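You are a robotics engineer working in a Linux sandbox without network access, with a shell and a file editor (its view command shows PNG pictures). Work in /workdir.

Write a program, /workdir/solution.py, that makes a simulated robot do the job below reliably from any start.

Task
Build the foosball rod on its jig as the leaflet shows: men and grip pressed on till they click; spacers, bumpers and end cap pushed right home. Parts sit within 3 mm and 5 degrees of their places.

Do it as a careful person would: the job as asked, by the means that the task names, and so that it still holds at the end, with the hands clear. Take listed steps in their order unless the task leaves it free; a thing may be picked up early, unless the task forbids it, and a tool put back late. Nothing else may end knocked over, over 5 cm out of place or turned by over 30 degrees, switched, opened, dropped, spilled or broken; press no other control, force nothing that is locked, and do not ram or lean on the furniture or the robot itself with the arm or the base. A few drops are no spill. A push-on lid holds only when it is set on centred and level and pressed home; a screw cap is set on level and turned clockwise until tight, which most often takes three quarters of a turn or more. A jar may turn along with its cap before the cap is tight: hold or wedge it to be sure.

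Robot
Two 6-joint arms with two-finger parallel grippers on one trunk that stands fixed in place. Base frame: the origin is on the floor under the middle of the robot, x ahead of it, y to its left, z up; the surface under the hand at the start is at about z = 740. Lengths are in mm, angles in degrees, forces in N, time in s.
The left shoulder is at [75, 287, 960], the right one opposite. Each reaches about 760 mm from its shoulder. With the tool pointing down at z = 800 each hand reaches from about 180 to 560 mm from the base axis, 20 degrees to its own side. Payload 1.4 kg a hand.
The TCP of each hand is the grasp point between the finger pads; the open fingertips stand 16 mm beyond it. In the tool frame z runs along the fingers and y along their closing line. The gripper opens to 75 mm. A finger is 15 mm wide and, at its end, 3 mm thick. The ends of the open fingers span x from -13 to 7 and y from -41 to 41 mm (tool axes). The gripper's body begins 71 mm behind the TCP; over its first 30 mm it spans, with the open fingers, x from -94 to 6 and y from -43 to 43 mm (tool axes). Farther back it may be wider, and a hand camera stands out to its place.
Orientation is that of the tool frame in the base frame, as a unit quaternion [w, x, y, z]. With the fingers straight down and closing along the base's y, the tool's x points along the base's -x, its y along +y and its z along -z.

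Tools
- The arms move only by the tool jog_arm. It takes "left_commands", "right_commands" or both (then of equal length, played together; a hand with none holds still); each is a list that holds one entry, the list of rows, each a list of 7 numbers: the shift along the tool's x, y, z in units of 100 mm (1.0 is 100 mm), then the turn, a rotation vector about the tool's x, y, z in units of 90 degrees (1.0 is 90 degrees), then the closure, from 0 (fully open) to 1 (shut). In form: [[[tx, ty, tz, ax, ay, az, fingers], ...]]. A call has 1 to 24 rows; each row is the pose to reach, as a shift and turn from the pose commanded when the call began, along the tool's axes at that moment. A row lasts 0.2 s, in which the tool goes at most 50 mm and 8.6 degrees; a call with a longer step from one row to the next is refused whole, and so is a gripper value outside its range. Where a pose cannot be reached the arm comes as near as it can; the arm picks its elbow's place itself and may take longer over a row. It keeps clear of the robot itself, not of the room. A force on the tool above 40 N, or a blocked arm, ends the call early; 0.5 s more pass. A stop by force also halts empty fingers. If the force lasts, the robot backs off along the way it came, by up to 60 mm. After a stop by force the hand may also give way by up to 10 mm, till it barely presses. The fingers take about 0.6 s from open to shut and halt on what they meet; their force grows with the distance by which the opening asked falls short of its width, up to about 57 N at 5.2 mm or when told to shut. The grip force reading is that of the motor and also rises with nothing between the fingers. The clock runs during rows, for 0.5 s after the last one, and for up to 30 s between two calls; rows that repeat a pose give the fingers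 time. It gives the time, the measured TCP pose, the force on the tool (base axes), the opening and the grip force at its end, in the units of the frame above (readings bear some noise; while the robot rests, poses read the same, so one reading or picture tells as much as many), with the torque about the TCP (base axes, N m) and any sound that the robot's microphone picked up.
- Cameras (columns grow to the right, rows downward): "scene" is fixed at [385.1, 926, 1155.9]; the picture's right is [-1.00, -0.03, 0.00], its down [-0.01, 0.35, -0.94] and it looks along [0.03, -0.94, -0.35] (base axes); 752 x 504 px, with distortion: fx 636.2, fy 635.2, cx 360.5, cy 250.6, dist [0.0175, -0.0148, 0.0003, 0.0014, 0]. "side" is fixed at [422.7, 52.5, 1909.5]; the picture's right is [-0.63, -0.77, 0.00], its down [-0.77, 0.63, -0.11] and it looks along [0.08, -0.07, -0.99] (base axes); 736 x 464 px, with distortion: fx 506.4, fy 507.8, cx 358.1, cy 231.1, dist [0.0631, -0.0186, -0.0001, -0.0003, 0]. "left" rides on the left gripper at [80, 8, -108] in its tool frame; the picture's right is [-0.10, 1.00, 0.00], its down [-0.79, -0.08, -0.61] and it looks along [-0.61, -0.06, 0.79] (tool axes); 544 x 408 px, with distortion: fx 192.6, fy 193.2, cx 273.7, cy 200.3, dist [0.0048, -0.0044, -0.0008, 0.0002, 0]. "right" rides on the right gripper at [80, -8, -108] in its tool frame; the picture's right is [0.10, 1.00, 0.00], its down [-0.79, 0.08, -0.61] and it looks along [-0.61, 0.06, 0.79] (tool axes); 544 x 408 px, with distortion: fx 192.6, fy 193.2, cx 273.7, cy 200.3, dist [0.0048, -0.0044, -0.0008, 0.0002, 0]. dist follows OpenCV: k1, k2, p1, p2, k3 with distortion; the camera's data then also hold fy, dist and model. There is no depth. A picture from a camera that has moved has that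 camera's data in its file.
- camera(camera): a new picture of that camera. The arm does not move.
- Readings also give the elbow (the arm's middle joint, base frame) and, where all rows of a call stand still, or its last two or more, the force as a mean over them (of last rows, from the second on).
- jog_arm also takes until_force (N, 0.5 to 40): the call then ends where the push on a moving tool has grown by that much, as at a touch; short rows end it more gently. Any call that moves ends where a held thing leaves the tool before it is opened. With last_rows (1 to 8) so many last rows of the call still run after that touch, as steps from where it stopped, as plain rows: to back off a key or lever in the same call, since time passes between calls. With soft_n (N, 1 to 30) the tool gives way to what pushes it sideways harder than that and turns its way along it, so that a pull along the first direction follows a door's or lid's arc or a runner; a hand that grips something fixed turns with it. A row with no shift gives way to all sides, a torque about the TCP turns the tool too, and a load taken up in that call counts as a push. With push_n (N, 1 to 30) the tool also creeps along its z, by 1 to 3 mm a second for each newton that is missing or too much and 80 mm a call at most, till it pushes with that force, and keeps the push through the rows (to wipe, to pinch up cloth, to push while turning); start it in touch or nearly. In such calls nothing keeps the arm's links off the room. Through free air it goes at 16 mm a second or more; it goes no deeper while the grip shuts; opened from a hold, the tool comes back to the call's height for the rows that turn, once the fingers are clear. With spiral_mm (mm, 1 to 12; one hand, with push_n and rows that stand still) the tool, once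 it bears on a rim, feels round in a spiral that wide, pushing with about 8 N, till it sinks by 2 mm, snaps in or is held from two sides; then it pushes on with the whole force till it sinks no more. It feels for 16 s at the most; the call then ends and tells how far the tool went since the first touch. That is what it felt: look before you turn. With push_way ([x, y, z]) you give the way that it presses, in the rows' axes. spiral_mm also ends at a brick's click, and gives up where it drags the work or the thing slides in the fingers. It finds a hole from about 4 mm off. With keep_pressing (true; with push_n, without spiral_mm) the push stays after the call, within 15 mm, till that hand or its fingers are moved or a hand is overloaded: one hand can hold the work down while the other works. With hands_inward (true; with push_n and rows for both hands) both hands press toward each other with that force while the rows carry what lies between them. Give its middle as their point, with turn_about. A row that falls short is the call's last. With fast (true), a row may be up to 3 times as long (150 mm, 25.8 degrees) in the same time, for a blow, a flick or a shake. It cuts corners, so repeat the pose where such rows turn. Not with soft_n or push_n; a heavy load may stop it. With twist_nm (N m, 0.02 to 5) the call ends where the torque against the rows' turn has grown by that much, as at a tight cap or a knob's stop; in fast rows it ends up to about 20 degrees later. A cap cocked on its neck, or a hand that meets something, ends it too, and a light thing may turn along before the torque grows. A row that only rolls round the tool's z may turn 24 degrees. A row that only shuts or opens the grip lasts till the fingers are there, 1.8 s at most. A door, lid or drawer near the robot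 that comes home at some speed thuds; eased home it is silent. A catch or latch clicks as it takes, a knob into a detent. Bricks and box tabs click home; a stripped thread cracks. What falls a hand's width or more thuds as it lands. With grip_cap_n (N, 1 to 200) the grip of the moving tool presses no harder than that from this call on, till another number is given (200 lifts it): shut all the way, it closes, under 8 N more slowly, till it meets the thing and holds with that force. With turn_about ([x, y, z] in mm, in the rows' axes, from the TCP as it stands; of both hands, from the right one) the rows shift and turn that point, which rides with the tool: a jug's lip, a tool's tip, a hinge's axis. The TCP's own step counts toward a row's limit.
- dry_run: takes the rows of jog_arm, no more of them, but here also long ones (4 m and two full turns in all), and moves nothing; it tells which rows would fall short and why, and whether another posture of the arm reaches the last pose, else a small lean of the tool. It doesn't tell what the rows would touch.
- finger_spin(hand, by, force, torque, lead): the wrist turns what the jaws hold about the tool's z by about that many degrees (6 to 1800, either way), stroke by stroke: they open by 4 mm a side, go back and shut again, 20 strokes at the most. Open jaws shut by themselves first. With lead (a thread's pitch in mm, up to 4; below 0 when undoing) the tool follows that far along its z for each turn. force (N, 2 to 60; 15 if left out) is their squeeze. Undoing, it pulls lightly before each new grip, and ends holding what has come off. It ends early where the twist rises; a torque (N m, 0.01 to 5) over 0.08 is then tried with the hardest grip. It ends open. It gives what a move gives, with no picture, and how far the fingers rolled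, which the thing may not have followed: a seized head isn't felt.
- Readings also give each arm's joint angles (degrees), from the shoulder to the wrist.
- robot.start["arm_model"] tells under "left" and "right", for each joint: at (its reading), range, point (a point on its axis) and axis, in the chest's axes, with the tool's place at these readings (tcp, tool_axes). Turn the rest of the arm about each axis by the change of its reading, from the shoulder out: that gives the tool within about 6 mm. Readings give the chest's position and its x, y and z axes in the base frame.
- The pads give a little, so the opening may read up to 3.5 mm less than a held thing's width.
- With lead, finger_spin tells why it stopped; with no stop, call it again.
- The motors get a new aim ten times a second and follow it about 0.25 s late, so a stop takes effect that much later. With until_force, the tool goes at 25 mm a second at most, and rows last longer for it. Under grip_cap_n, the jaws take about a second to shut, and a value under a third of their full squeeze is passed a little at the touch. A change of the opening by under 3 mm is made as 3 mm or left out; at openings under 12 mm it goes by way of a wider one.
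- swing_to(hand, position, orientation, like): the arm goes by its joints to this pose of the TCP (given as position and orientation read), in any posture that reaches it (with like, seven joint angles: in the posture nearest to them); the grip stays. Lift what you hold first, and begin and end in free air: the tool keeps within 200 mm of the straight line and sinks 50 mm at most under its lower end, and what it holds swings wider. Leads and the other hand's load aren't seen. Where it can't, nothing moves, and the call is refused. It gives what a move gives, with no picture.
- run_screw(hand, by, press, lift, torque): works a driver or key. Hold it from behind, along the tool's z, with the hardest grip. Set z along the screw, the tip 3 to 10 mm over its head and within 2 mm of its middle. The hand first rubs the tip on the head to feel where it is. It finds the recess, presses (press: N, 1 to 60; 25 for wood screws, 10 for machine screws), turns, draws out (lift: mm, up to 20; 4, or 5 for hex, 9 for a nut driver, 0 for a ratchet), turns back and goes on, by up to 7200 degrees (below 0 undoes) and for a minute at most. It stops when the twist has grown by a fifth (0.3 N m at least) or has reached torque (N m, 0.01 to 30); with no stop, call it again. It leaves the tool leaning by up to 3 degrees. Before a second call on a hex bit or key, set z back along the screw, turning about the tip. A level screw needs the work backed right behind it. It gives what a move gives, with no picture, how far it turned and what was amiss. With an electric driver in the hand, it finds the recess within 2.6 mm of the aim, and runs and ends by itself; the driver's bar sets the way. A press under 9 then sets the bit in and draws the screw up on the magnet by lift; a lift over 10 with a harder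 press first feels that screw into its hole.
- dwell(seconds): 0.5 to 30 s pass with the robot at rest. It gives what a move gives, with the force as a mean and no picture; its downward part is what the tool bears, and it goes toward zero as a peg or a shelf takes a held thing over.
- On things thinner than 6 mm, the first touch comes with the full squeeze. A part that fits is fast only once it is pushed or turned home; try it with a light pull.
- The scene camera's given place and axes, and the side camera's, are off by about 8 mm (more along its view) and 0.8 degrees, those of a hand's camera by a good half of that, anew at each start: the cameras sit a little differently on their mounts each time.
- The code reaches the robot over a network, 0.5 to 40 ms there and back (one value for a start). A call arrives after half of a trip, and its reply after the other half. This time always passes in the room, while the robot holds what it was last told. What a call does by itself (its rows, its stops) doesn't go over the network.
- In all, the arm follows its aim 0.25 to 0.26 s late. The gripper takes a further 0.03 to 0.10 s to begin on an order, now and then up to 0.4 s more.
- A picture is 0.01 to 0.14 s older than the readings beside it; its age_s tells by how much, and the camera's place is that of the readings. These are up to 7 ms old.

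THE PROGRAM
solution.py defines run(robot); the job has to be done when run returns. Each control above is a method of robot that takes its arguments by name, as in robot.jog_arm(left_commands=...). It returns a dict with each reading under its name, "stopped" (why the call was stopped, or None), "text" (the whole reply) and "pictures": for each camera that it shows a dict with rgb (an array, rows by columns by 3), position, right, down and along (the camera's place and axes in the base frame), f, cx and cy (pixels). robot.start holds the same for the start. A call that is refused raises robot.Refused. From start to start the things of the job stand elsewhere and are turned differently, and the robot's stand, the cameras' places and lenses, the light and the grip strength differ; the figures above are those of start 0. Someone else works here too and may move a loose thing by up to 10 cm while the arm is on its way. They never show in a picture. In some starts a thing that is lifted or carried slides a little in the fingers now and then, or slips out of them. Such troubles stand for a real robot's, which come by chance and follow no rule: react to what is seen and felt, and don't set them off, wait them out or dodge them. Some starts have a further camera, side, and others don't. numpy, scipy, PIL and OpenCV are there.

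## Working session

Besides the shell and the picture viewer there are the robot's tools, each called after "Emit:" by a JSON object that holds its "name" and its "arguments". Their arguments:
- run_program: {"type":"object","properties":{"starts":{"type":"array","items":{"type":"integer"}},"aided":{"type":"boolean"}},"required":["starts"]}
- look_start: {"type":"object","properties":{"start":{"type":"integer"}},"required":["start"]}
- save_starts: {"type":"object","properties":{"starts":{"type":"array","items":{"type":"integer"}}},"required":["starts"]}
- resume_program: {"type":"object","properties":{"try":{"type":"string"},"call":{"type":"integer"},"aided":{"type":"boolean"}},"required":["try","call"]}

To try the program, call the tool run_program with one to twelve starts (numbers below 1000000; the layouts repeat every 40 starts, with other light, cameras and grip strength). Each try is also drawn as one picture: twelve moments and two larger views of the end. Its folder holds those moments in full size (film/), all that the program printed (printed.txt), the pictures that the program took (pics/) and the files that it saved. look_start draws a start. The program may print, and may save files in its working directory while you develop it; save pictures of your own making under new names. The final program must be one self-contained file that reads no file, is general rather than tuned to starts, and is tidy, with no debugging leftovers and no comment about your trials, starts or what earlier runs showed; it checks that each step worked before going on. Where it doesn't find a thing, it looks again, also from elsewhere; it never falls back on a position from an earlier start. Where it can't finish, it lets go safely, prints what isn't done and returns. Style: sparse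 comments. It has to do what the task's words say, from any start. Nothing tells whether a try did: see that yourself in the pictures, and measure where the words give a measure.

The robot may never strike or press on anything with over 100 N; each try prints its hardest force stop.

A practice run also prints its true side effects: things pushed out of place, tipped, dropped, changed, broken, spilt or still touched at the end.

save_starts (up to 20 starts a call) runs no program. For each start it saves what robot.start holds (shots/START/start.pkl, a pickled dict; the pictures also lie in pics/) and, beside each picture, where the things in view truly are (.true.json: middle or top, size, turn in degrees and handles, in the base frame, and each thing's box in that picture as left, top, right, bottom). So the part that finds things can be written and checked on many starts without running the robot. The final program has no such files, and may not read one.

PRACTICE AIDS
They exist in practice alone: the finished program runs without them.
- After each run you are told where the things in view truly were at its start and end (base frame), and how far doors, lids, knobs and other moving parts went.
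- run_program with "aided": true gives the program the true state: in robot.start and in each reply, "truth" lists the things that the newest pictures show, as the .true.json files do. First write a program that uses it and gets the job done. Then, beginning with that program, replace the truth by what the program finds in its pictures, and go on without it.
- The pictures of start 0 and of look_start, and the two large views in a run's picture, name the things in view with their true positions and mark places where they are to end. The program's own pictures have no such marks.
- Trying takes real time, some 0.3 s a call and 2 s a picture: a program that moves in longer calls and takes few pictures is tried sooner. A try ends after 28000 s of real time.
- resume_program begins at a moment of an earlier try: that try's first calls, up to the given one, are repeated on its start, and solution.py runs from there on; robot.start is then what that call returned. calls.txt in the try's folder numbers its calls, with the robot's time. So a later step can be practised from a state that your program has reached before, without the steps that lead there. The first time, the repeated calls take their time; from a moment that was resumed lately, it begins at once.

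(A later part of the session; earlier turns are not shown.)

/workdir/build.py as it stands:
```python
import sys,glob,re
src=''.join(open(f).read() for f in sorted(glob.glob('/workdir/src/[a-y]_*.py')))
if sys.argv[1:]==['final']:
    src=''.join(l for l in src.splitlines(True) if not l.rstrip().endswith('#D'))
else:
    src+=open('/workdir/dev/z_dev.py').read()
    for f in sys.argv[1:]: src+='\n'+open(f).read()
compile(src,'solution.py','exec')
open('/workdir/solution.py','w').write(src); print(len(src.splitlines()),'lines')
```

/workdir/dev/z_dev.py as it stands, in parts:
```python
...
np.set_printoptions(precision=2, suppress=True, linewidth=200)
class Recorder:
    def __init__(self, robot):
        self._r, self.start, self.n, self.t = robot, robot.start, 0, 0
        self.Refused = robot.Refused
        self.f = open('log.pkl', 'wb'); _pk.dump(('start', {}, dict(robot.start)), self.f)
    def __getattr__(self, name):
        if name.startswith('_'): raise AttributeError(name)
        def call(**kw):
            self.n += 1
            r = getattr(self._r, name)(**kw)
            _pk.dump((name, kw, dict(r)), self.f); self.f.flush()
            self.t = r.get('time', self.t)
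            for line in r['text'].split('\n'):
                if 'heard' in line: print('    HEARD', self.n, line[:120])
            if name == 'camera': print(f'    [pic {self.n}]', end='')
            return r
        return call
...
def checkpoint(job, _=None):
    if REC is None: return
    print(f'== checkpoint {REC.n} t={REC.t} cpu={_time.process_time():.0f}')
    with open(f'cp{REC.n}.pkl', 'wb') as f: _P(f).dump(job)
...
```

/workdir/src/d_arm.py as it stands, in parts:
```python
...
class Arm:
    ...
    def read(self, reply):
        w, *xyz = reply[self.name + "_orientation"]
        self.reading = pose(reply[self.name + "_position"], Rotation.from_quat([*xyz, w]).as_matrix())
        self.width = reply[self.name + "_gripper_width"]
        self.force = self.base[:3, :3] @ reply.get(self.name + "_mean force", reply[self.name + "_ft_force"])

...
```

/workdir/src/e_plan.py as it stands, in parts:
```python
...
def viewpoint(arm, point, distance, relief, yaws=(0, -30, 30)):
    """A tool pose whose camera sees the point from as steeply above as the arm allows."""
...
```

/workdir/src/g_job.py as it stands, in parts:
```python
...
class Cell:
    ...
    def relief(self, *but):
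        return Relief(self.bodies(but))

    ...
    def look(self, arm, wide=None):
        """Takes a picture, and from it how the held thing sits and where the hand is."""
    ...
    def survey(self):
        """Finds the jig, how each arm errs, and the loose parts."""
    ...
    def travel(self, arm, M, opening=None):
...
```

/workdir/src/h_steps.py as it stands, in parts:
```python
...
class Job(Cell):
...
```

Emit:
{"name": "resume_program", "arguments": {"try": "010_start24", "call": 370, "aided": true}}

```text
start 24: the program ran to its end; ended at 1080 s after 617 calls; force stops 0; side effects: none; picture: runs/017_start24/film.png
truly, at the start (base frame, mm): plain man shell middle [349.0, 551.0, 747.0], turned 161.0 degrees; plain man shell middle [386.0, 286.0, 747.0], turned -107.0 degrees; plain man shell middle [390.0, 174.0, 747.0], turned -94.0 degrees; plain man shell middle [393.0, 120.0, 747.0], turned -90.0 degrees; plain man shell middle [395.0, 65.0, 747.0], turned -97.0 degrees; spare foosball rod middle [629.0, 20.0, 770.0], turned 0.0 degrees; spacer ring middle [360.0, 385.0, 769.0], turned 180.0 degrees; rod bumper middle [360.0, 448.0, 769.0], turned 142.0 degrees; rod end cap middle [424.0, 415.0, 768.0], turned 90.0 degrees; spacer ring middle [360.0, -345.0, 769.0], turned 0.0 degrees; rod bumper middle [360.0, -400.0, 769.0], turned 24.0 degrees; striped man shell middle [391.0, 3.0, 747.0], turned -86.0 degrees; striped man shell middle [380.0, -55.0, 747.0], turned -90.0 degrees; striped man shell middle [382.0, -174.0, 747.0], turned 82.0 degrees; striped man shell middle [382.0, -262.0, 747.0], turned 96.0 degrees; striped man shell middle [555.0, -379.0, 747.0], turned 43.0 degrees
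truly, at the end (base frame, mm): plain man shell middle [528.0, -100.0, 781.0], turned -90.0 degrees; plain man shell middle [527.0, 260.0, 781.0], turned -90.0 degrees; plain man shell middle [527.0, 140.0, 781.0], turned -90.0 degrees; plain man shell middle [527.0, 20.0, 781.0], turned -90.0 degrees; plain man shell middle [528.0, -220.0, 781.0], turned -90.0 degrees; spare foosball rod middle [545.0, 21.0, 788.0], turned -180.0 degrees; spacer ring middle [545.0, 282.0, 787.0], turned -180.0 degrees; rod bumper middle [544.0, 298.0, 787.0], turned -180.0 degrees; rod end cap middle [564.0, 462.0, 752.0], turned 87.0 degrees; spacer ring middle [546.0, -240.0, 787.0], turned -178.0 degrees; rod bumper middle [546.0, -255.0, 787.0], turned 2.0 degrees; striped man shell middle [527.0, 260.0, 795.0], turned -89.0 degrees; striped man shell middle [528.0, -220.0, 795.0], turned -90.0 degrees; striped man shell middle [527.0, 140.0, 795.0], turned -89.0 degrees; striped man shell middle [528.0, -100.0, 795.0], turned -90.0 degrees; striped man shell middle [555.0, -379.0, 747.0], turned 43.0 degrees
.2 -0.3 -0.1 -0.   0. ] sd [0.27 0.19 0.31]
    travel [-3.1  0.3  2.  -0.1 -0.2  0.2]
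    [pic 965]    look left 0.53 900 [ 0.4  0.3 -0.6 -0.  -0.   0.1] sd [0.37 0.33 0.44]
    travel [-2.1 -1.  -0.1 -0.2  0.3  0.1]
    [pic 967]    look right 0.52 900 [ 1.3  0.6  0.1 -0.1  0.1 -0. ] sd [0.22 0.22 0.17]
    travel [ 2.  -1.7 -1.5  0.2 -0.3 -0.4]
    [pic 969]    look right 0.56 900 [0.2 0.1 0.9 0.1 0.1 0.1] sd [0.26 0.19 0.29]
    travel [2.4 2.2 0.2 0.2 0.  0.2]
    [pic 971]    look right 0.53 900 [ 0.5 -1.2  0.9  0.1  0.1  0.1] sd [0.37 0.36 0.44]
   tube [  8. 440.  12.] [('cap', array([ 20., 441.,  14.]), array([ 0.9, -0.5,  0.1]), 0.1)]
missing ['cap']
    travel [-1.2 -2.5 -0.5 -0.   0.1 -0.2]
    [pic 973]    look left 0.51 778 [-0.6 -0.1  0.4  0.   0.2 -0. ] sd [0.26 0.32 0.31]
    travel [ 1.8  0.4  0.6 -0.1 -0.4  0.3]
    [pic 975]    look left 0.54 900 [ 0.   0.1  0.3 -0.   0.  -0. ] sd [0.21 0.25 0.25]
    travel [ 0.6 -0.6 -2.3  0.   0.4  0. ]
    [pic 977]    look left 0.54 900 [-0.  -0.3 -0.3  0.   0.1 -0. ] sd [0.23 0.24 0.38]
    travel [ 0.4 -0.3 -1.4  0.1  0.1  0. ]
    [pic 979]    look left 0.53 900 [-0.2  0.  -0.3  0.   0.   0.1] sd [0.29 0.31 0.57]
    travel [-2.2  3.   0.3  0.1 -0.1  0.4]
    [pic 981]    look right 0.51 831 [ 0.9 -0.2  0.1  0.1  0.1 -0.1] sd [0.28 0.34 0.3 ]
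    travel [ 0.7  1.   0.8  0.  -0.3 -0.1]
    [pic 983]    look right 0.53 900 [-0.2  0.4 -0.1  0.1 -0.1 -0. ] sd [0.22 0.26 0.26]
    travel [ 0.3  0.3 -1.6 -0.2  0.1 -0.2]
    [pic 985]    look right 0.52 900 [-0.8 -0.5  0.4  0.1  0.1 -0. ] sd [0.22 0.25 0.4 ]
    travel [ 0.4 -1.2 -0.2 -0.2 -0.  -0.2]
    [pic 987]    look right 0.50 900 [-0.9 -0.9  0.2  0.1  0.  -0.1] sd [0.3  0.35 0.57]
   tube [  8. 444.  12.] [('cap', array([ 20., 441.,  14.]), array([ 0.9, -0.5, -0. ]), 0.1)]
missing ['cap']
== checkpoint 987 t=1079.7 cpu=35
Trouble with the left cap: a cap wasn't found.
Traceback (most recent call last):
  File "solution.py", line 1750, in run
    (globals().get('experiment') or _run)(REC)
    ~~~~~~~~~~~~~~~~~~~~~~~~~~~~~~~~~~~~~^^^^^
  File "solution.py", line 1776, in experiment
    job.build()
    ~~~~~~~~~^^
  File "solution.py", line 1668, in build
    work()
    ~~~~^^
  File "solution.py", line 1640, in <lambda>
    lambda: self.fit_tube(kind, arm))
            ~~~~~~~~~~~~~^^^^^^^^^^^
  File "solution.py", line 1530, in fit_tube
    raise Trouble(f"a {kind} wasn't found")
<run_path>.Trouble: a cap wasn't found

== end 987 t=1079.7 cpu=35
```

```bash
cd /workdir; cat > dev/pr.sh <<'E'
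#!/bin/bash
# usage: pr.sh run [extra filter]
sed -e 's/\[pic [0-9]*\] *//g' -e 's/array(//g' -e 's/  */ /g' runs/$1*/printed.txt | grep -v "look \|travel\|settle\|survey\|^ shell\|^ *$" | grep -v "${2:-XXXX}" | cut -c1-170
E
chmod +x dev/pr.sh; dev/pr.sh 017 "refind\|in hand" | head -190
```

```text
== checkpoint 370 t=0 cpu=1
spacer at [-186. 365. 31.] [ 0.04 1. -0.01] left grasp 156 cost 0.8
 gripped 25.8 29.0 [-0. -0.3 -1. -0.1 -0. -0. ]
 TRUE []
 before [0.4 0.7 2.1] [ 0.01 -1. -0.03]
 before [-0.3 0.1 -0.6] [ 0. -1. -0.01]
 TRUE [([ 0., 477., 45.]), 89)]
 search 6.8 [0.2 2.2] [-0.21 1.1 0.3 ] [([ 0., 465., 47.]), 88)]
 drive 0.0 12 193.6 [ 0.2 0.2 0.2 -0.3 0.3] [0.34 0.66 0.25] 25.8 [([ 0., 455., 47.]), 88)]
 drive 0 24 170.5 [-0.3 0.3 0.1 -0.3 0.1] [ 1.62 0.54 -0.29] 25.8 [([ 0., 432., 47.]), 88)]
 drive 0 45 127.5 [-1.4 0.3 0.3 -0.3 0.1] [1.31 0.39 0.09] 25.8 [([ -1., 389., 48.]), 88)]
 drive 0 45 84.7 [-1.3 -0.2 0.4 -0.3 0.1] [ 1.19 0.24 -0.29] 25.8 [([ -1., 346., 47.]), 88)]
 drive 0 45 41.0 [-0.5 -0.7 0.1 -0.1 0.1] [0.42 0.35 0.33] 25.8 [([ 0., 303., 47.]), 88)]
 drive 0 41 1.1 [-1. -0.4 0.4 -0.2 0.1] [ 1.37 0.16 -0.24] 25.8 [([ 0., 263., 48.]), 88)]
 drive 0 5 0.6 [-0.5 -0.6 0.8 -0.1 0.4] [-0.77 0.97 1.01] 25.8 [([ 0., 263., 47.]), 87)]
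 drive 3 5 0.1 [-0.6 -0.3 0.6 -0.3 0.5] [ 0.15 3.65 -0.02] 25.8 [([ 0., 263., 47.]), 87)]
 drive 6 5 -0.1 [-0.7 -0.3 0.6 -0.4 0.1] [-0.35 6.81 1.51] 25.8 [([ 0., 263., 47.]), 87)]
 left at [ -0.2 262.3 47.3] True
== checkpoint 417 t=491.2 cpu=2
spacer at [-185. -365. 30.] [-0.03 1. 0. ] right grasp 11 cost 0.8
 gripped 25.5 28.1 [ 0.2 -0.5 -0.7 0.1 0.3 -0.6]
 TRUE []
 before [-1.3 0.3 -0.4] [-0.01 1. 0.02]
 before [ 0.9 2.4 -0.2] [-0.02 1. 0.05]
 before [-1. 0.5 0.9] [ 0.01 1. -0.01]
 TRUE [([ 2., -477., 44.]), 90)]
 search 2.6 [ 1.5 -2.5] [ 0.91 -1.49 -0.6 ] [([ 3., -469., 41.]), 91)]
 before [-0.3 0.2 1. ] [0. 1. 0.]
 before [-0.6 -0. 0.3] [ 0.01 1. -0. ]
 TRUE [([ 3., -476., 40.]), 91)]
 search 1.5 [ 2.3 -6.8] [ 2.51 -2.38 -0.41] [([ 5., -469., 35.]), 91)]
 before [ 0.3 -1.3 1.7] [-0. 1. 0.]
 before [-0.7 0.6 0.3] [-0.01 1. 0.01]
 TRUE [([ 1., -475., 45.]), 89)]
 search 0.8 [1.8 0.1] [-0.58 -2.41 0.8 ] [([ 3., -469., 43.]), 87)]
 before [ 0.2 3. -2.8] [-0.04 0.99 0.09]
 before [-1.1 1. 1.1] [0. 1. 0.01]
 before [-1. 0.7 1.3] [ 0.05 1. -0.08]
 TRUE [([ 2., -475., 43.]), 86)]
 search 2.5 [ 1.6 -4.4] [ 0.41 -1.6 -0.4 ] [([ 4., -468., 38.]), 91)]
Trouble with the right spacer: the spacer doesn't go on the rod.
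 stage at [-185. -365. 28.6] [-70. -70. -69.] 0.08468797168531017
 tube [-120. -368. 26.] [('grip', [-119., -396., 26.]), [-0., -1., -0.]), 0.75)]
 tube [-180. -364. 26.] [('spacer', [-185., -366., 29.]), [ 0.1, -1. , 0. ]), 0.83)]
 tube [-184. 428. 26.] [('bumper', [-185., 429., 28.]), [0., 1., 0.]), 0.51), ('cap', [-186., 429., 30.]), [-0.1, 0. , 1. ]), 0.46)]
 tube [-120. 392. 26.] [('bumper', [-120., 394., 27.]), [ 0.9, -0. , 0.4]), 0.75), ('cap', [-120., 395., 25.]), [ 0.1, 1. , -0.1]), 0.66)]
 tube [-188. -420. 26.] [('cap', [-185., -420., 29.]), [-0.2, -0.1, 1. ]), 0.47)]
missing []
== checkpoint 512 t=595.1 cpu=9
spacer at [-185. -366. 29.] [ 0.08 -1. 0.04] right grasp 61 cost 0.8
 gripped 26.1 29.0 [ 0.6 -0.5 -0.1 1.6 0. 1. ]
 TRUE []
 before [-0.6 1.8 -0.7] [0. 1. 0.01]
 before [-0.4 1.5 -0.2] [-0.01 1. 0.03]
 TRUE [([ 2., -473., 42.]), 90)]
 search 3.7 [0.7 4.1] [ 1.21 -1.39 0.69] [([ 2., -465., 48.]), 88)]
 before [-1.1 1.1 -0.8] [ 0.01 1. -0. ]
 before [-0.1 0.9 -0.1] [-0. 1. 0.03]
 TRUE [([ 4., -475., 43.]), 89)]
 search 5.0 [0.6 2.5] [-0.29 -1.21 1.6 ] [([ 3., -465., 48.]), 88)]
 before [-2.3 1.5 -1. ] [0.01 1. 0.01]
 before [-0.6 1.2 1.3] [-0.01 1. 0.06]
 before [ 0.6 -0.5 -0.2] [ 0.02 1. -0.02]
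 TRUE [([ 3., -474., 47.]), 87)]
 search 7.6 [-0.4 1.6] [0. 0.2 1.7] [([ 2., -461., 47.]), 90)]
 drive 0.0 12 200.6 [ 0. 0.6 -1.4 -0.1 -0.9] [ 1.44 -2.78 0.01] 26.7 [([ 1., -459., 48.]), 88)]
 drive 3.0 8 199.1 [-0.1 0.6 -1.2 -0. -0.7] [-1.04 -3.39 -0.15] 26.7 [([ 1., -458., 48.]), 88)]
 drive 6.0 8 198.1 [-0.8 0.8 -0.8 -0.1 -0.9] [ 0.79 -6.91 -0.07] 26.7 [([ 1., -457., 48.]), 88)]
 left at [ -0.4 -459.1 47.3] True
== checkpoint 577 t=659.6 cpu=12
 gripped 25.8 28.7 [ 1.3 0. -0.1 0.3 0.2 0.1]
 drive 0.0 12 188.7 [ 0.2 0.5 -0.2 -0. -0.2] [-0.04 -0.87 1.31] 25.8 [([ 2., -448., 47.]), 89)]
 drive 0 24 164.2 [-0.7 0.3 0.2 -0. -0. ] [ 0.92 -0.56 -0.24] 25.8 [([ 1., -424., 47.]), 90)]
 drive 0 45 119.1 [-0.6 -0.2 -0.1 -0.1 0.1] [ 0.58 -0.16 -0.08] 25.8 [([ 1., -379., 47.]), 89)]
 drive 0 45 76.3 [-0.3 -0.4 0. 0.6 0. ] [ 0.5 -0.7 0.58] 25.8 [([ 1., -336., 47.]), 89)]
 drive 0 45 30.4 [-0.6 -0.3 0.2 0.3 0.1] [ 1.15 -0.09 -0.4 ] 25.8 [([ 1., -289., 48.]), 90)]
 drive 0 30 0.9 [-0.4 -0.9 -0.4 0.2 0.2] [-0.3 -0.36 1.21] 25.8 [([ 1., -261., 47.]), 89)]
 drive 0 5 0.1 [-0.1 -0.4 -0.6 0.2 -0.2] [ 0.12 -0.99 0.53] 25.8 [([ 1., -260., 48.]), 89)]
 drive 3 5 -0.2 [-0.2 -0.2 -0.4 -0.2 -0.1] [-0.58 -3.95 0.31] 25.8 [([ 1., -260., 48.]), 89)]
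 drive 6 5 -0.9 [-0.2 0.5 -0.3 -0.3 -0. ] [ 0.21 -6.9 -0.34] 25.8 [([ 1., -260., 48.]), 89)]
 left at [ 0. -260.1 47.4] True
== checkpoint 609 t=687.8 cpu=13
bumper at [-120. 394. 27.] [ 0.9 -0.04 0.43] left grasp 156 cost 0.8
 gripped 23.8 9.3 [1.5 1.5 0.7 0. 0.1 0.4]
 SLID 0.57 48 [ -0.1 -0.5 -2. -0.1 -20.7 0.3]
 TRUE [([-185., 428., 29.]), 91)]
 before [0.6 2.1 3.1] [ 0. -1. -0.]
 before [-0.1 0.7 -0.7] [ 0.01 -1. -0.01]
 TRUE []
 search 0.9 [ 1. -3.7] [ 1.78 2.81 -0.5 ] []
 enter 3 1.9 [-1.01 3.83 -0.29] 23.8 []
 enter 5 2.5 [-0.54 5.93 -0.32] 23.8 []
 enter 7 3.3 [-0.07 7.68 -0.95] 23.5 []
 enter 9 3.3 [ 0.31 9.4 -0.25] 23.5 []
 enter 11 3.8 [ 0.46 11.89 -0.8 ] 23.5 []
 enter 13 4.5 [ 0.42 12.88 -0.74] 23.5 []
 SLID 0.68 64 [ 4.6 0.5 -8. 0.2 -5.6 0.3]
 before [-1.2 0.8 -0.1] [ 0.01 -1. -0.01]
 before [-0.8 1. -1.6] [ 0.02 -1. -0.01]
 before [-0.8 -1. -1.2] [ 0.01 -1. -0.01]
 TRUE []
 search 5.7 [ 3.9 -1.6] [ 0.59 1.91 -0.9 ] []
 enter 3 6.7 [ 1.69 3.76 -1.61] 23.5 []
 drive 0.0 12 39.3 [ 1.2 -1.1 1.8 -0.9 0.8] [ 1.54 2.89 -1.36] 18.3 []
 drive 3.0 8 26.5 [ 0.3 -3. -0. 0.4 -0.3] [ 0.89 1.64 -1.41] 18.3 []
 drive 0.6 16 13.2 [-0.2 -3.4 1.1 0.1 0.2] [ 1.38 1.74 -1.58] 18.3 []
 drive 0.7 13 -0.3 [ 0.5 -2.9 0.8 0.3 0. ] [ 0.7 0.73 -0.97] 18.3 []
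Trouble with the left bumper: the bumper isn't where it was expected.
 tube [-120. -368. 26.] [('grip', [-121., -395., 29.]), [ 0. , -1. , -0.1]), 0.76)]
 tube [-188. -420. 26.] [('bumper', [-185., -419., 27.]), [0. , 1. , 0.1]), 0.54), ('cap', [-185., -420., 28.]), [-0.2, -0. , 1. ]), 0.47)]
 tube [-184. 428. 26.] [('bumper', [-185., 429., 29.]), [0., 1., 0.]), 0.5), ('cap', [-186., 429., 30.]), [-0.1, -0.1, 1. ]), 0.45)]
 tube [ 8. 440. 12.] [('cap', [ 16., 440., 20.]), [-0.1, -0.3, 1. ]), 0.14)]
missing ['cap']
 tube [ 8. 444. 12.] [('cap', [ 20., 440., 13.]), [ 0.8, -0.6, -0. ]), 0.08)]
missing ['cap']
 tube [ 8. 444. 12.] [('cap', [ 20., 440., 13.]), [ 0.8, -0.6, -0. ]), 0.08)]
missing ['cap']
== checkpoint 723 t=818.6 cpu=22
bumper at [-185. 429. 29.] [0.01 1. 0.02] left grasp 155 cost 0.8
 gripped 24.4 9.8 [-0.2 -1.7 -1.2 0.9 0.6 0.4]
 TRUE []
 before [-0.1 -1.3 0. ] [-0. -1. 0.01]
 TRUE [([ -1., 480., 46.]), 91)]
 search 4.9 [1.2 0.7] [-0. 0.7 0.3] [([ 0., 471., 47.]), 90)]
 enter 3 5.9 [-0.71 3.46 -0.15] 24.1 [([ 0., 471., 47.]), 90)]
 enter 5 6.2 [0.09 5.42 0.18] 24.1 [([ 0., 471., 47.]), 90)]
 drive 0.0 12 171.3 [ 0.9 0. 0.7 -0.3 0.7] [-0.42 0.99 0.56] 26.4 [([ 0., 448., 48.]), 92)]
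 drive 3.0 8 167.5 [ 1.1 0.3 0.4 -0.1 0.3] [-0.34 3.41 -0.23] 26.4 [([ 0., 444., 48.]), 93)]
 drive 6.0 8 163.0 [ 0.5 -0.1 -0.1 -0.3 0.6] [-0.24 6.71 -0.62] 26.4 [([ 0., 440., 48.]), 93)]
 drive 5.7 16 145.7 [ 0.4 -0.1 0.2 -0.1 -0.1] [ 0.68 4.9 -0.02] 26.4 [([ 0., 423., 48.]), 93)]
 drive 3.9 32 114.5 [0.4 0. 0.3 0.1 0.2] [0.78 4.49 0.27] 26.4 [([ 0., 391., 48.]), 93)]
 drive 3.5 45 68.6 [0.5 0. 0.4 0.4 0. ] [-0.31 3. 0.44] 26.4 [([ 0., 346., 48.]), 93)]
 drive 2.0 45 22.6 [-0.4 -0.2 0.4 0.2 0.3] [ 0.97 1.54 -0.8 ] 26.4 [([ 0., 299., 48.]), 93)]
 drive 0.5 23 4.6 [ 0.2 -0.3 0.5 -0.1 0.3] [0.19 1.3 0.45] 26.4 [([ 0., 281., 48.]), 92)]
 drive 0.3 5 4.3 [ 0.2 -0.3 0.5 -0.1 0.3] [0.25 0.74 0.32] 26.4 [([ 0., 281., 48.]), 92)]
 drive 3.3 5 2.4 [-0.6 0.1 0.2 -0.1 0.3] [ 0.84 3.23 -1.29] 26.4 [([ 0., 279., 48.]), 93)]
 drive 6.3 5 -0.9 [-0.9 -0.3 0. -0.5 0.2] [ 1.12 5.62 -0.59] 26.4 [([ -1., 277., 48.]), 93)]
 drive 9.3 5 -2.9 [-1.1 0.3 -0.2 -0.3 0.5] [ 0.38 9.48 -1.61] 26.4 [([ -1., 275., 48.]), 93)]
 drive 12.3 5 -3.8 [-1.1 -0.1 -0.3 -0.2 0.6] [-0.4 12.46 -1.31] 26.4 [([ -1., 275., 48.]), 93)]
 left at [ -0.8 275.6 47. ] True
== checkpoint 777 t=869.6 cpu=24
bumper at [-185. -419. 27.] [0. 1. 0.06] right grasp 11 cost 0.8
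 gripped 24.4 10.0 [-1.1 -1.1 -1.5 0.1 0.9 -0.5]
 TRUE []
 before [-0.9 1.6 -0.3] [-0.01 1. 0.02]
 before [-1. 1.3 -0. ] [-0.02 1. 0.03]
 before [0.4 0.5 0.1] [-0.01 1. 0.03]
 TRUE [([ 2., -480., 46.]), 91)]
 search 0.9 [ 2. -2.5] [ 0.51 -2.1 0.39] [([ 3., -474., 43.]), 91)]
 enter 3 1.8 [-0.17 -4.35 -0.98] 24.1 [([ 3., -473., 43.]), 91)]
 enter 5 2.4 [ 0.94 -6.5 -0.13] 24.1 [([ 3., -473., 43.]), 91)]
 enter 7 3.1 [ 1. -8.21 -0.4 ] 24.1 [([ 3., -473., 43.]), 92)]
 enter 9 5.1 [ 1.3 -8.99 -1. ] 24.1 [([ 3., -473., 42.]), 96)]
 enter 11 11.2 [-0.05 -9.96 -0.47] 26.7 [([ 1., -469., 42.]), 109)]
 drive 0.0 12 190.9 [ 0.7 0.3 -2.3 -0. -1.2] [ 0.56 -3.76 0.01] 26.4 [([ 2., -470., 43.]), 108)]
 drive 3.0 8 190.3 [ 0.7 -0.1 -1.4 -0.4 -0.9] [-1.44 -3.77 0.67] 26.4 [([ 2., -469., 43.]), 109)]
 drive 6.0 8 190.0 [ 0.9 0.6 -0.9 -0.1 -0.5] [-1.04 -7.82 1.06] 26.4 [([ 2., -469., 43.]), 109)]
 drive 9.0 8 189.0 [ 0.7 0.7 -0.9 -0.5 -0.6] [ -0.14 -11.25 -0.11] 26.4 [([ 2., -469., 43.]), 109)]
 drive 12.0 8 188.1 [ 0.7 1.4 -0.6 -0.8 -0.9] [ -0.34 -13.03 -0.49] 26.4 [([ 2., -469., 44.]), 109)]
 drive 15.0 8 184.8 [ 0.4 3.1 -0.2 -0.7 -0.5] [ -0.08 -14.93 -0.34] 26.4 [([ 1., -466., 45.]), 109)]
 drive 18.0 8 183.7 [ 1.1 4.2 -0.2 -1.3 -0.6] [ 0.38 -19.29 -0.6 ] 26.4 [([ 1., -465., 45.]), 109)]
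 drive 21.0 8 182.7 [ 1.5 4.1 0. -1.3 -0.6] [ -0.96 -21.39 -0.71] 26.4 [([ 2., -465., 46.]), 109)]
 STOP stopped in row 3 (right hand): the arm was blocked; the commanded pose is now the measured one
 drive 24.0 8 193.6 [ 1.2 2.2 -3.2 -0.5 -1.3] [ -1.54 -24.4 -0.01] 26.4 [([ 3., -466., 45.]), 107)]
 left at [ -0.3 -466.8 47.3] True
== checkpoint 832 t=922.1 cpu=26
 gripped 27.0 13.8 [-0. 0.1 -0.3 0.6 0.1 0. ]
 drive 0.0 12 189.6 [ 0.2 -0. -0.7 -0.4 -1. ] [ 0.29 -3.62 0.2 ] 26.4 [([ 2., -466., 45.]), 107)]
 drive 3.0 8 188.4 [ 0.4 0.1 -0.4 -0.3 -0.8] [-2.11 -3.64 0.58] 26.4 [([ 2., -466., 45.]), 108)]
 drive 6.0 8 187.7 [ 0.4 0.4 -0.1 -0.4 -0.8] [-0.39 -7.45 -0.29] 26.4 [([ 2., -466., 45.]), 108)]
 drive 9.0 8 187.3 [ 0.4 0.7 0.2 -0.3 -0.9] [ -0.61 -11.01 0.54] 26.4 [([ 2., -466., 45.]), 108)]
 drive 12.0 8 186.0 [ 0.4 1.1 -0.1 -0.9 -1. ] [ -0.62 -13.76 -0.29] 26.4 [([ 2., -465., 45.]), 107)]
 drive 15.0 8 185.2 [ 1. 1.7 0.2 -0.8 -0.7] [ 0.35 -16.33 -0.71] 26.4 [([ 2., -465., 46.]), 107)]
 drive 18.0 8 184.9 [ 0.9 2.3 0.2 -0.9 -0.8] [ 0.86 -19.82 -1.69] 26.4 [([ 2., -464., 46.]), 107)]
 drive 21.0 8 183.7 [ 1.6 2.6 0.2 -1.1 -0.9] [ -0.35 -21.65 -1.29] 26.4 [([ 2., -464., 46.]), 107)]
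 drive 24.0 8 183.1 [ 2.2 3.2 0.3 -1.1 -0.6] [ -0.75 -24.23 -1.33] 26.4 [([ 2., -464., 46.]), 107)]
 drive 25 8 182.6 [ 2. 3.1 -0.1 -1.2 -0.6] [ -1.49 -25.37 -0.08] 26.4 [([ 2., -464., 46.]), 106)]
 left at [ -0.1 -464. 47.4] True
== checkpoint 869 t=951.0 cpu=26
 gripped 27.0 14.3 [ 0.6 0.4 -2.2 0.5 -0.1 0. ]
 drive 0.0 12 189.6 [ 0.4 0.4 -0.5 -0.8 -0.7] [ 0.92 -3.22 -0.07] 26.4 [([ 1., -465., 46.]), 101)]
 drive 3.0 8 188.1 [ 0.2 0.3 -0.2 -0.5 -0.8] [-1.69 -3.55 0.42] 26.4 [([ 1., -465., 46.]), 101)]
 drive 6.0 8 187.2 [ 0.5 0.9 -0. -0.6 -0.7] [-1.87 -6.51 -0.75] 26.4 [([ 1., -464., 47.]), 101)]
 drive 9.0 8 186.2 [ 1.2 1.3 0.2 -0.5 -0.8] [-0.67 -9.76 -1.12] 26.4 [([ 1., -464., 47.]), 101)]
 drive 12.0 8 185.5 [ 1.5 1.5 -0.1 -1. -0.8] [ 0.67 -13.27 -0.92] 26.4 [([ 1., -463., 47.]), 100)]
 drive 15.0 8 184.3 [ 1.9 2. 0.2 -1. -0.4] [ -1.24 -14.96 -1.26] 26.4 [([ 2., -462., 47.]), 100)]
 drive 18.0 8 183.7 [ 2.6 2.3 0.3 -1. -0.6] [ -0.9 -18.64 -1.17] 26.4 [([ 2., -462., 47.]), 100)]
 drive 21.0 8 182.6 [ 2.8 2.6 0.5 -1.1 -0.7] [ -1.96 -21.19 -0.13] 26.4 [([ 2., -461., 47.]), 100)]
 drive 24.0 8 181.7 [ 3.2 3.1 0.5 -1.5 -0.7] [ -0.66 -24.66 -0.52] 26.4 [([ 2., -461., 47.]), 100)]
 drive 25 8 181.0 [ 3.5 2.9 0.4 -1.8 -0.6] [ -1.22 -25.33 0.06] 26.4 [([ 2., -460., 47.]), 100)]
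```

```bash
cd /workdir; python3 - <<'E'
p='dev/z_dev.py'; s=open(p).read()
s=s.replace('''class Recorder:''','''_print = print
_LOG = None
def print(*a, **k):
    global _LOG
    if _LOG is None: _LOG = open('log.txt', 'w')
    _print(*a, **k, file=_LOG, flush=True)
    if a and str(a[0]).startswith(('Trouble', 'Stopped', '== end', 'Traceback')): _print(*[str(x)[-300:] for x in a])
class Recorder:''',1)
open(p,'w').write(s)
E
sed -i 's#runs/$1\*/printed.txt#runs/$1*/log.txt#' dev/pr.sh
cat > dev/x7.py <<'E'
def experiment(robot):
    job=Job(robot); job.survey(); checkpoint(job)
    for arm in job.arms:
        for yaw in (-80*arm.s,0,80*arm.s):
            job.travel(arm,viewpoint(arm,np.array([-155,400*arm.s,15]),190,job.relief(),(yaw,)),75)
            job.look(arm); checkpoint(job)
E
python3 build.py dev/x7.py
```

```text
1775 lines
```

Emit:
{"name": "run_program", "arguments": {"starts": [2,4,8,19,21,27,29,36]}}

```text
start 2: the program ran to its end; ended at 48 s after 25 calls; force stops 0; side effects: none; picture: runs/018_start2/film.png
truly, at the start (base frame, mm): plain man shell middle [578.0, 373.0, 747.0], turned 141.0 degrees; plain man shell middle [442.0, 186.0, 747.0], turned -21.0 degrees; plain man shell middle [419.0, 91.0, 747.0], turned 90.0 degrees; plain man shell middle [452.0, 21.0, 747.0], turned -90.0 degrees; plain man shell middle [439.0, -61.0, 747.0], turned -71.0 degrees; spare foosball rod middle [679.0, -80.0, 770.0], turned 0.0 degrees; spacer ring middle [443.0, 315.0, 749.0], turned 78.0 degrees; rod bumper middle [472.0, 355.0, 758.0], turned 35.0 degrees; rod end cap middle [474.0, 315.0, 768.0], turned 90.0 degrees; spacer ring middle [410.0, -445.0, 769.0], turned 0.0 degrees; rod bumper middle [438.0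, -478.0, 758.0], turned 11.0 degrees; striped man shell middle [452.0, -130.0, 747.0], turned -92.0 degrees; striped man shell middle [449.0, -195.0, 747.0], turned -90.0 degrees; striped man shell middle [443.0, -245.0, 747.0], turned -90.0 degrees; striped man shell middle [426.0, -309.0, 747.0], turned -83.0 degrees; striped man shell middle [603.0, -535.0, 747.0], turned 29.0 degrees
truly, at the end (base frame, mm): plain man shell middle [578.0, 373.0, 747.0], turned 141.0 degrees; plain man shell middle [442.0, 186.0, 747.0], turned -21.0 degrees; plain man shell middle [419.0, 91.0, 747.0], turned 90.0 degrees; plain man shell middle [452.0, 21.0, 747.0], turned -90.0 degrees; plain man shell middle [439.0, -61.0, 747.0], turned -71.0 degrees; spare foosball rod middle [679.0, -80.0, 770.0], turned 0.0 degrees; spacer ring middle [443.0, 315.0, 749.0], turned 78.0 degrees; rod bumper middle [472.0, 355.0, 758.0], turned 35.0 degrees; rod end cap middle [474.0, 315.0, 768.0], turned 90.0 degrees; spacer ring middle [410.0, -445.0, 769.0], turned 0.0 degrees; rod bumper middle [438.0, -478.0, 758.0], turned 11.0 degrees; striped man shell middle [452.0, -130.0, 747.0], turned -92.0 degrees; striped man shell middle [449.0, -195.0, 747.0], turned -90.0 degrees; striped man shell middle [443.0, -245.0, 747.0], turned -90.0 degrees; striped man shell middle [426.0, -309.0, 747.0], turned -83.0 degrees; striped man shell middle [603.0, -535.0, 747.0], turned 29.0 degrees
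== end 25 t=48.0 cpu=8

start 4: the program ran to its end; ended at 47 s after 25 calls; force stops 0; side effects: none; picture: runs/018_start4/film.png
truly, at the start (base frame, mm): plain man shell middle [335.0, 209.0, 747.0], turned -82.0 degrees; plain man shell middle [329.0, 101.0, 747.0], turned -102.0 degrees; plain man shell middle [493.0, 313.0, 747.0], turned -156.0 degrees; plain man shell middle [336.0, 26.0, 747.0], turned -93.0 degrees; plain man shell middle [332.0, -43.0, 747.0], turned -82.0 degrees; spare foosball rod middle [579.0, -80.0, 770.0], turned 0.0 degrees; spacer ring middle [338.0, 280.0, 757.0], turned 18.0 degrees; rod bumper middle [320.0, 298.0, 760.0], turned -78.0 degrees; rod end cap middle [374.0, 315.0, 768.0], turned 90.0 degrees; spacer ring middle [310.0, -445.0, 769.0], turned 0.0 degrees; rod bumper middle [307.0, -495.0, 770.0], turned 158.0 degrees; striped man shell middle [341.0, -113.0, 747.0], turned -84.0 degrees; striped man shell middle [344.0, -186.0, 747.0], turned -88.0 degrees; striped man shell middle [341.0, -277.0, 747.0], turned -91.0 degrees; striped man shell middle [288.0, -381.0, 747.0], turned -28.0 degrees; striped man shell middle [311.0, -600.0, 747.0], turned 8.0 degrees
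truly, at the end (base frame, mm): plain man shell middle [335.0, 209.0, 747.0], turned -82.0 degrees; plain man shell middle [329.0, 101.0, 747.0], turned -102.0 degrees; plain man shell middle [493.0, 313.0, 747.0], turned -156.0 degrees; plain man shell middle [336.0, 26.0, 747.0], turned -93.0 degrees; plain man shell middle [332.0, -43.0, 747.0], turned -82.0 degrees; spare foosball rod middle [579.0, -80.0, 770.0], turned 0.0 degrees; spacer ring middle [338.0, 280.0, 757.0], turned 18.0 degrees; rod bumper middle [320.0, 298.0, 760.0], turned -78.0 degrees; rod end cap middle [374.0, 315.0, 768.0], turned 90.0 degrees; spacer ring middle [310.0, -445.0, 769.0], turned 0.0 degrees; rod bumper middle [307.0, -495.0, 770.0], turned 158.0 degrees; striped man shell middle [341.0, -113.0, 747.0], turned -84.0 degrees; striped man shell middle [344.0, -186.0, 747.0], turned -88.0 degrees; striped man shell middle [341.0, -277.0, 747.0], turned -91.0 degrees; striped man shell middle [288.0, -381.0, 747.0], turned -28.0 degrees; striped man shell middle [311.0, -600.0, 747.0], turned 8.0 degrees
== end 25 t=47.2 cpu=8

start 8: the program ran to its end; ended at 50 s after 25 calls; force stops 0; side effects: none; picture: runs/018_start8/film.png
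truly, at the start (base frame, mm): plain man shell middle [554.0, 558.0, 747.0], turned 167.0 degrees; plain man shell middle [382.0, 401.0, 747.0], turned 47.0 degrees; plain man shell middle [373.0, 279.0, 747.0], turned -95.0 degrees; plain man shell middle [388.0, 216.0, 747.0], turned -90.0 degrees; plain man shell middle [375.0, 164.0, 747.0], turned -96.0 degrees; spare foosball rod middle [629.0, 120.0, 770.0], turned 0.0 degrees; spacer ring middle [364.0, 510.0, 749.0], turned 101.0 degrees; rod bumper middle [400.0, 540.0, 758.0], turned -8.0 degrees; rod end cap middle [424.0, 515.0, 768.0], turned 90.0 degrees; spacer ring middle [360.0, -245.0, 769.0], turned 0.0 degrees; rod bumper middle [357.0, -338.0, 754.0], turned 114.0 degrees; striped man shell middle [381.0, 91.0, 747.0], turned -85.0 degrees; striped man shell middle [391.0, -13.0, 747.0], turned -89.0 degrees; striped man shell middle [352.0, -92.0, 747.0], turned 53.0 degrees; striped man shell middle [536.0, -271.0, 747.0], turned 129.0 degrees; striped man shell middle [396.0, -180.0, 747.0], turned 99.0 degrees
truly, at the end (base frame, mm): plain man shell middle [554.0, 558.0, 747.0], turned 167.0 degrees; plain man shell middle [382.0, 401.0, 747.0], turned 47.0 degrees; plain man shell middle [373.0, 279.0, 747.0], turned -95.0 degrees; plain man shell middle [388.0, 216.0, 747.0], turned -90.0 degrees; plain man shell middle [375.0, 164.0, 747.0], turned -96.0 degrees; spare foosball rod middle [629.0, 120.0, 770.0], turned 0.0 degrees; spacer ring middle [364.0, 510.0, 749.0], turned 101.0 degrees; rod bumper middle [400.0, 540.0, 758.0], turned -8.0 degrees; rod end cap middle [424.0, 515.0, 768.0], turned 90.0 degrees; spacer ring middle [360.0, -245.0, 769.0], turned 0.0 degrees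; rod bumper middle [357.0, -338.0, 754.0], turned 114.0 degrees; striped man shell middle [381.0, 91.0, 747.0], turned -85.0 degrees; striped man shell middle [391.0, -13.0, 747.0], turned -89.0 degrees; striped man shell middle [352.0, -92.0, 747.0], turned 53.0 degrees; striped man shell middle [536.0, -271.0, 747.0], turned 129.0 degrees; striped man shell middle [396.0, -180.0, 747.0], turned 99.0 degrees
== end 25 t=49.6 cpu=8

start 19: the program ran to its end; ended at 47 s after 25 calls; force stops 0; side effects: none; picture: runs/018_start19/film.png
truly, at the start (base frame, mm): plain man shell middle [550.0, 455.0, 747.0], turned 5.0 degrees; plain man shell middle [450.0, 263.0, 747.0], turned 42.0 degrees; plain man shell middle [539.0, 197.0, 747.0], turned 174.0 degrees; plain man shell middle [490.0, 88.0, 747.0], turned -94.0 degrees; plain man shell middle [493.0, 9.0, 747.0], turned -84.0 degrees; spare foosball rod middle [729.0, -30.0, 770.0], turned 0.0 degrees; spacer ring middle [460.0, 335.0, 769.0], turned 180.0 degrees; rod bumper middle [460.0, 390.0, 769.0], turned -28.0 degrees; rod end cap middle [485.0, 354.0, 756.0], turned -173.0 degrees; spacer ring middle [460.0, -395.0, 769.0], turned 0.0 degrees; rod bumper middle [460.0, -418.0, 757.0], turned -88.0 degrees; striped man shell middle [484.0, -65.0, 747.0], turned -106.0 degrees; striped man shell middle [490.0, -139.0, 747.0], turned -90.0 degrees; striped man shell middle [488.0, -206.0, 747.0], turned 81.0 degrees; striped man shell middle [631.0, -408.0, 747.0], turned -152.0 degrees; striped man shell middle [484.0, -316.0, 747.0], turned -86.0 degrees
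truly, at the end (base frame, mm): plain man shell middle [550.0, 455.0, 747.0], turned 5.0 degrees; plain man shell middle [450.0, 263.0, 747.0], turned 42.0 degrees; plain man shell middle [539.0, 197.0, 747.0], turned 174.0 degrees; plain man shell middle [490.0, 88.0, 747.0], turned -94.0 degrees; plain man shell middle [493.0, 9.0, 747.0], turned -84.0 degrees; spare foosball rod middle [729.0, -30.0, 770.0], turned 0.0 degrees; spacer ring middle [460.0, 335.0, 769.0], turned 180.0 degrees; rod bumper middle [460.0, 390.0, 769.0], turned -28.0 degrees; rod end cap middle [485.0, 354.0, 756.0], turned -173.0 degrees; spacer ring middle [460.0, -395.0, 769.0], turned 0.0 degrees; rod bumper middle [460.0, -418.0, 757.0], turned -88.0 degrees; striped man shell middle [484.0, -65.0, 747.0], turned -106.0 degrees; striped man shell middle [490.0, -139.0, 747.0], turned -90.0 degrees; striped man shell middle [488.0, -206.0, 747.0], turned 81.0 degrees; striped man shell middle [631.0, -408.0, 747.0], turned -152.0 degrees; striped man shell middle [484.0, -316.0, 747.0], turned -86.0 degrees
== end 25 t=46.7 cpu=8

start 21: the program ran to its end; ended at 48 s after 25 calls; force stops 0; side effects: none; picture: runs/018_start21/film.png
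truly, at the start (base frame, mm): plain man shell middle [527.0, 383.0, 747.0], turned -123.0 degrees; plain man shell middle [439.0, 221.0, 747.0], turned -105.0 degrees; plain man shell middle [433.0, 142.0, 747.0], turned -79.0 degrees; plain man shell middle [421.0, 56.0, 747.0], turned -87.0 degrees; plain man shell middle [437.0, -1.0, 747.0], turned -89.0 degrees; spare foosball rod middle [679.0, -30.0, 770.0], turned 0.0 degrees; spacer ring middle [410.0, 335.0, 769.0], turned 180.0 degrees; rod bumper middle [450.0, 366.0, 758.0], turned 2.0 degrees; rod end cap middle [474.0, 365.0, 768.0], turned -5.0 degrees; spacer ring middle [410.0, -395.0, 769.0], turned 0.0 degrees; rod bumper middle [416.0, -419.0, 761.0], turned -81.0 degrees; striped man shell middle [430.0, -52.0, 747.0], turned -93.0 degrees; striped man shell middle [445.0, -123.0, 747.0], turned -89.0 degrees; striped man shell middle [430.0, -185.0, 747.0], turned -88.0 degrees; striped man shell middle [582.0, -405.0, 747.0], turned 155.0 degrees; striped man shell middle [407.0, -280.0, 747.0], turned 164.0 degrees
truly, at the end (base frame, mm): plain man shell middle [527.0, 383.0, 747.0], turned -123.0 degrees; plain man shell middle [439.0, 221.0, 747.0], turned -105.0 degrees; plain man shell middle [433.0, 142.0, 747.0], turned -79.0 degrees; plain man shell middle [421.0, 56.0, 747.0], turned -87.0 degrees; plain man shell middle [437.0, -1.0, 747.0], turned -89.0 degrees; spare foosball rod middle [679.0, -30.0, 770.0], turned 0.0 degrees; spacer ring middle [410.0, 335.0, 769.0], turned 180.0 degrees; rod bumper middle [450.0, 366.0, 758.0], turned 2.0 degrees; rod end cap middle [474.0, 365.0, 768.0], turned -5.0 degrees; spacer ring middle [410.0, -395.0, 769.0], turned 0.0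 degrees; rod bumper middle [416.0, -419.0, 761.0], turned -81.0 degrees; striped man shell middle [430.0, -52.0, 747.0], turned -93.0 degrees; striped man shell middle [445.0, -123.0, 747.0], turned -89.0 degrees; striped man shell middle [430.0, -185.0, 747.0], turned -88.0 degrees; striped man shell middle [582.0, -405.0, 747.0], turned 155.0 degrees; striped man shell middle [407.0, -280.0, 747.0], turned 164.0 degrees
== end 25 t=47.5 cpu=8

start 27: the program ran to its end; ended at 48 s after 25 calls; force stops 0; side effects: none; picture: runs/018_start27/film.png
truly, at the start (base frame, mm): plain man shell middle [498.0, 442.0, 747.0], turned 137.0 degrees; plain man shell middle [335.0, 242.0, 747.0], turned 134.0 degrees; plain man shell middle [536.0, 352.0, 747.0], turned -95.0 degrees; plain man shell middle [382.0, 144.0, 747.0], turned -83.0 degrees; plain man shell middle [374.0, 71.0, 747.0], turned 108.0 degrees; spare foosball rod middle [629.0, 20.0, 770.0], turned 0.0 degrees; spacer ring middle [360.0, 385.0, 769.0], turned 180.0 degrees; rod bumper middle [468.0, 458.0, 754.0], turned 4.0 degrees; rod end cap middle [401.0, 402.0, 756.0], turned 177.0 degrees; spacer ring middle [360.0, -345.0, 769.0], turned 0.0 degrees; rod bumper middle [361.0, -368.0, 757.0], turned -75.0 degrees; striped man shell middle [381.0, -23.0, 747.0], turned -79.0 degrees; striped man shell middle [383.0, -88.0, 747.0], turned -92.0 degrees; striped man shell middle [380.0, -141.0, 747.0], turned -90.0 degrees; striped man shell middle [337.0, -438.0, 747.0], turned 38.0 degrees; striped man shell middle [364.0, -245.0, 747.0], turned 180.0 degrees
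truly, at the end (base frame, mm): plain man shell middle [498.0, 442.0, 747.0], turned 137.0 degrees; plain man shell middle [335.0, 242.0, 747.0], turned 134.0 degrees; plain man shell middle [536.0, 352.0, 747.0], turned -95.0 degrees; plain man shell middle [382.0, 144.0, 747.0], turned -83.0 degrees; plain man shell middle [374.0, 71.0, 747.0], turned 108.0 degrees; spare foosball rod middle [629.0, 20.0, 770.0], turned 0.0 degrees; spacer ring middle [360.0, 385.0, 769.0], turned 180.0 degrees; rod bumper middle [468.0, 458.0, 754.0], turned 4.0 degrees; rod end cap middle [401.0, 402.0, 756.0], turned 177.0 degrees; spacer ring middle [360.0, -345.0, 769.0], turned 0.0 degrees; rod bumper middle [361.0, -368.0, 757.0], turned -75.0 degrees; striped man shell middle [381.0, -23.0, 747.0], turned -79.0 degrees; striped man shell middle [383.0, -88.0, 747.0], turned -92.0 degrees; striped man shell middle [380.0, -141.0, 747.0], turned -90.0 degrees; striped man shell middle [337.0, -438.0, 747.0], turned 38.0 degrees; striped man shell middle [364.0, -245.0, 747.0], turned 180.0 degrees
== end 25 t=48.0 cpu=8

start 29: the program ran to its end; ended at 49 s after 25 calls; force stops 0; side effects: none; picture: runs/018_start29/film.png
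truly, at the start (base frame, mm): plain man shell middle [611.0, 592.0, 747.0], turned -53.0 degrees; plain man shell middle [602.0, 463.0, 747.0], turned 100.0 degrees; plain man shell middle [484.0, 323.0, 747.0], turned -85.0 degrees; plain man shell middle [490.0, 222.0, 747.0], turned -104.0 degrees; plain man shell middle [484.0, 160.0, 747.0], turned -88.0 degrees; spare foosball rod middle [729.0, 120.0, 770.0], turned 0.0 degrees; spacer ring middle [460.0, 485.0, 769.0], turned 180.0 degrees; rod bumper middle [460.0, 520.0, 768.0], turned -83.0 degrees; rod end cap middle [524.0, 515.0, 768.0], turned 90.0 degrees; spacer ring middle [460.0, -245.0, 769.0], turned 0.0 degrees; rod bumper middle [460.0, -300.0, 769.0], turned 24.0 degrees; striped man shell middle [496.0, 83.0, 747.0], turned -102.0 degrees; striped man shell middle [483.0, -17.0, 747.0], turned -98.0 degrees; striped man shell middle [490.0, -130.0, 747.0], turned -139.0 degrees; striped man shell middle [637.0, -296.0, 747.0], turned 141.0 degrees; striped man shell middle [417.0, -318.0, 747.0], turned -179.0 degrees
truly, at the end (base frame, mm): plain man shell middle [611.0, 592.0, 747.0], turned -53.0 degrees; plain man shell middle [602.0, 463.0, 747.0], turned 100.0 degrees; plain man shell middle [484.0, 323.0, 747.0], turned -85.0 degrees; plain man shell middle [490.0, 222.0, 747.0], turned -104.0 degrees; plain man shell middle [484.0, 160.0, 747.0], turned -88.0 degrees; spare foosball rod middle [729.0, 120.0, 770.0], turned 0.0 degrees; spacer ring middle [460.0, 485.0, 769.0], turned 180.0 degrees; rod bumper middle [460.0, 520.0, 768.0], turned -83.0 degrees; rod end cap middle [524.0, 515.0, 768.0], turned 90.0 degrees; spacer ring middle [460.0, -245.0, 769.0], turned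 0.0 degrees; rod bumper middle [460.0, -300.0, 769.0], turned 24.0 degrees; striped man shell middle [496.0, 83.0, 747.0], turned -102.0 degrees; striped man shell middle [483.0, -17.0, 747.0], turned -98.0 degrees; striped man shell middle [490.0, -130.0, 747.0], turned -139.0 degrees; striped man shell middle [637.0, -296.0, 747.0], turned 141.0 degrees; striped man shell middle [417.0, -318.0, 747.0], turned -179.0 degrees
== end 25 t=48.6 cpu=8

start 36: the program ran to its end; ended at 47 s after 25 calls; force stops 0; side effects: none; picture: runs/018_start36/film.png
truly, at the start (base frame, mm): plain man shell middle [422.0, 223.0, 747.0], turned -82.0 degrees; plain man shell middle [560.0, 299.0, 747.0], turned 14.0 degrees; plain man shell middle [439.0, 102.0, 747.0], turned 63.0 degrees; plain man shell middle [415.0, 16.0, 747.0], turned 100.0 degrees; plain man shell middle [443.0, -45.0, 747.0], turned -90.0 degrees; spare foosball rod middle [679.0, -80.0, 770.0], turned 0.0 degrees; spacer ring middle [416.0, 296.0, 757.0], turned -128.0 degrees; rod bumper middle [410.0, 340.0, 769.0], turned -28.0 degrees; rod end cap middle [474.0, 315.0, 768.0], turned 90.0 degrees; spacer ring middle [446.0, -464.0, 758.0], turned -177.0 degrees; rod bumper middle [410.0, -500.0, 769.0], turned 24.0 degrees; striped man shell middle [440.0, -103.0, 747.0], turned -99.0 degrees; striped man shell middle [422.0, -184.0, 747.0], turned -89.0 degrees; striped man shell middle [443.0, -245.0, 747.0], turned -90.0 degrees; striped man shell middle [421.0, -311.0, 747.0], turned 73.0 degrees; striped man shell middle [583.0, -462.0, 747.0], turned 64.0 degrees
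truly, at the end (base frame, mm): plain man shell middle [422.0, 223.0, 747.0], turned -82.0 degrees; plain man shell middle [560.0, 299.0, 747.0], turned 14.0 degrees; plain man shell middle [439.0, 102.0, 747.0], turned 63.0 degrees; plain man shell middle [415.0, 16.0, 747.0], turned 100.0 degrees; plain man shell middle [443.0, -45.0, 747.0], turned -90.0 degrees; spare foosball rod middle [679.0, -80.0, 770.0], turned 0.0 degrees; spacer ring middle [416.0, 296.0, 757.0], turned -128.0 degrees; rod bumper middle [410.0, 340.0, 769.0], turned -28.0 degrees; rod end cap middle [474.0, 315.0, 768.0], turned 90.0 degrees; spacer ring middle [446.0, -464.0, 758.0], turned -177.0 degrees; rod bumper middle [410.0, -500.0, 769.0], turned 24.0 degrees; striped man shell middle [440.0, -103.0, 747.0], turned -99.0 degrees; striped man shell middle [422.0, -184.0, 747.0], turned -89.0 degrees; striped man shell middle [443.0, -245.0, 747.0], turned -90.0 degrees; striped man shell middle [421.0, -311.0, 747.0], turned 73.0 degrees; striped man shell middle [583.0, -462.0, 747.0], turned 64.0 degrees
== end 25 t=47.2 cpu=8
```

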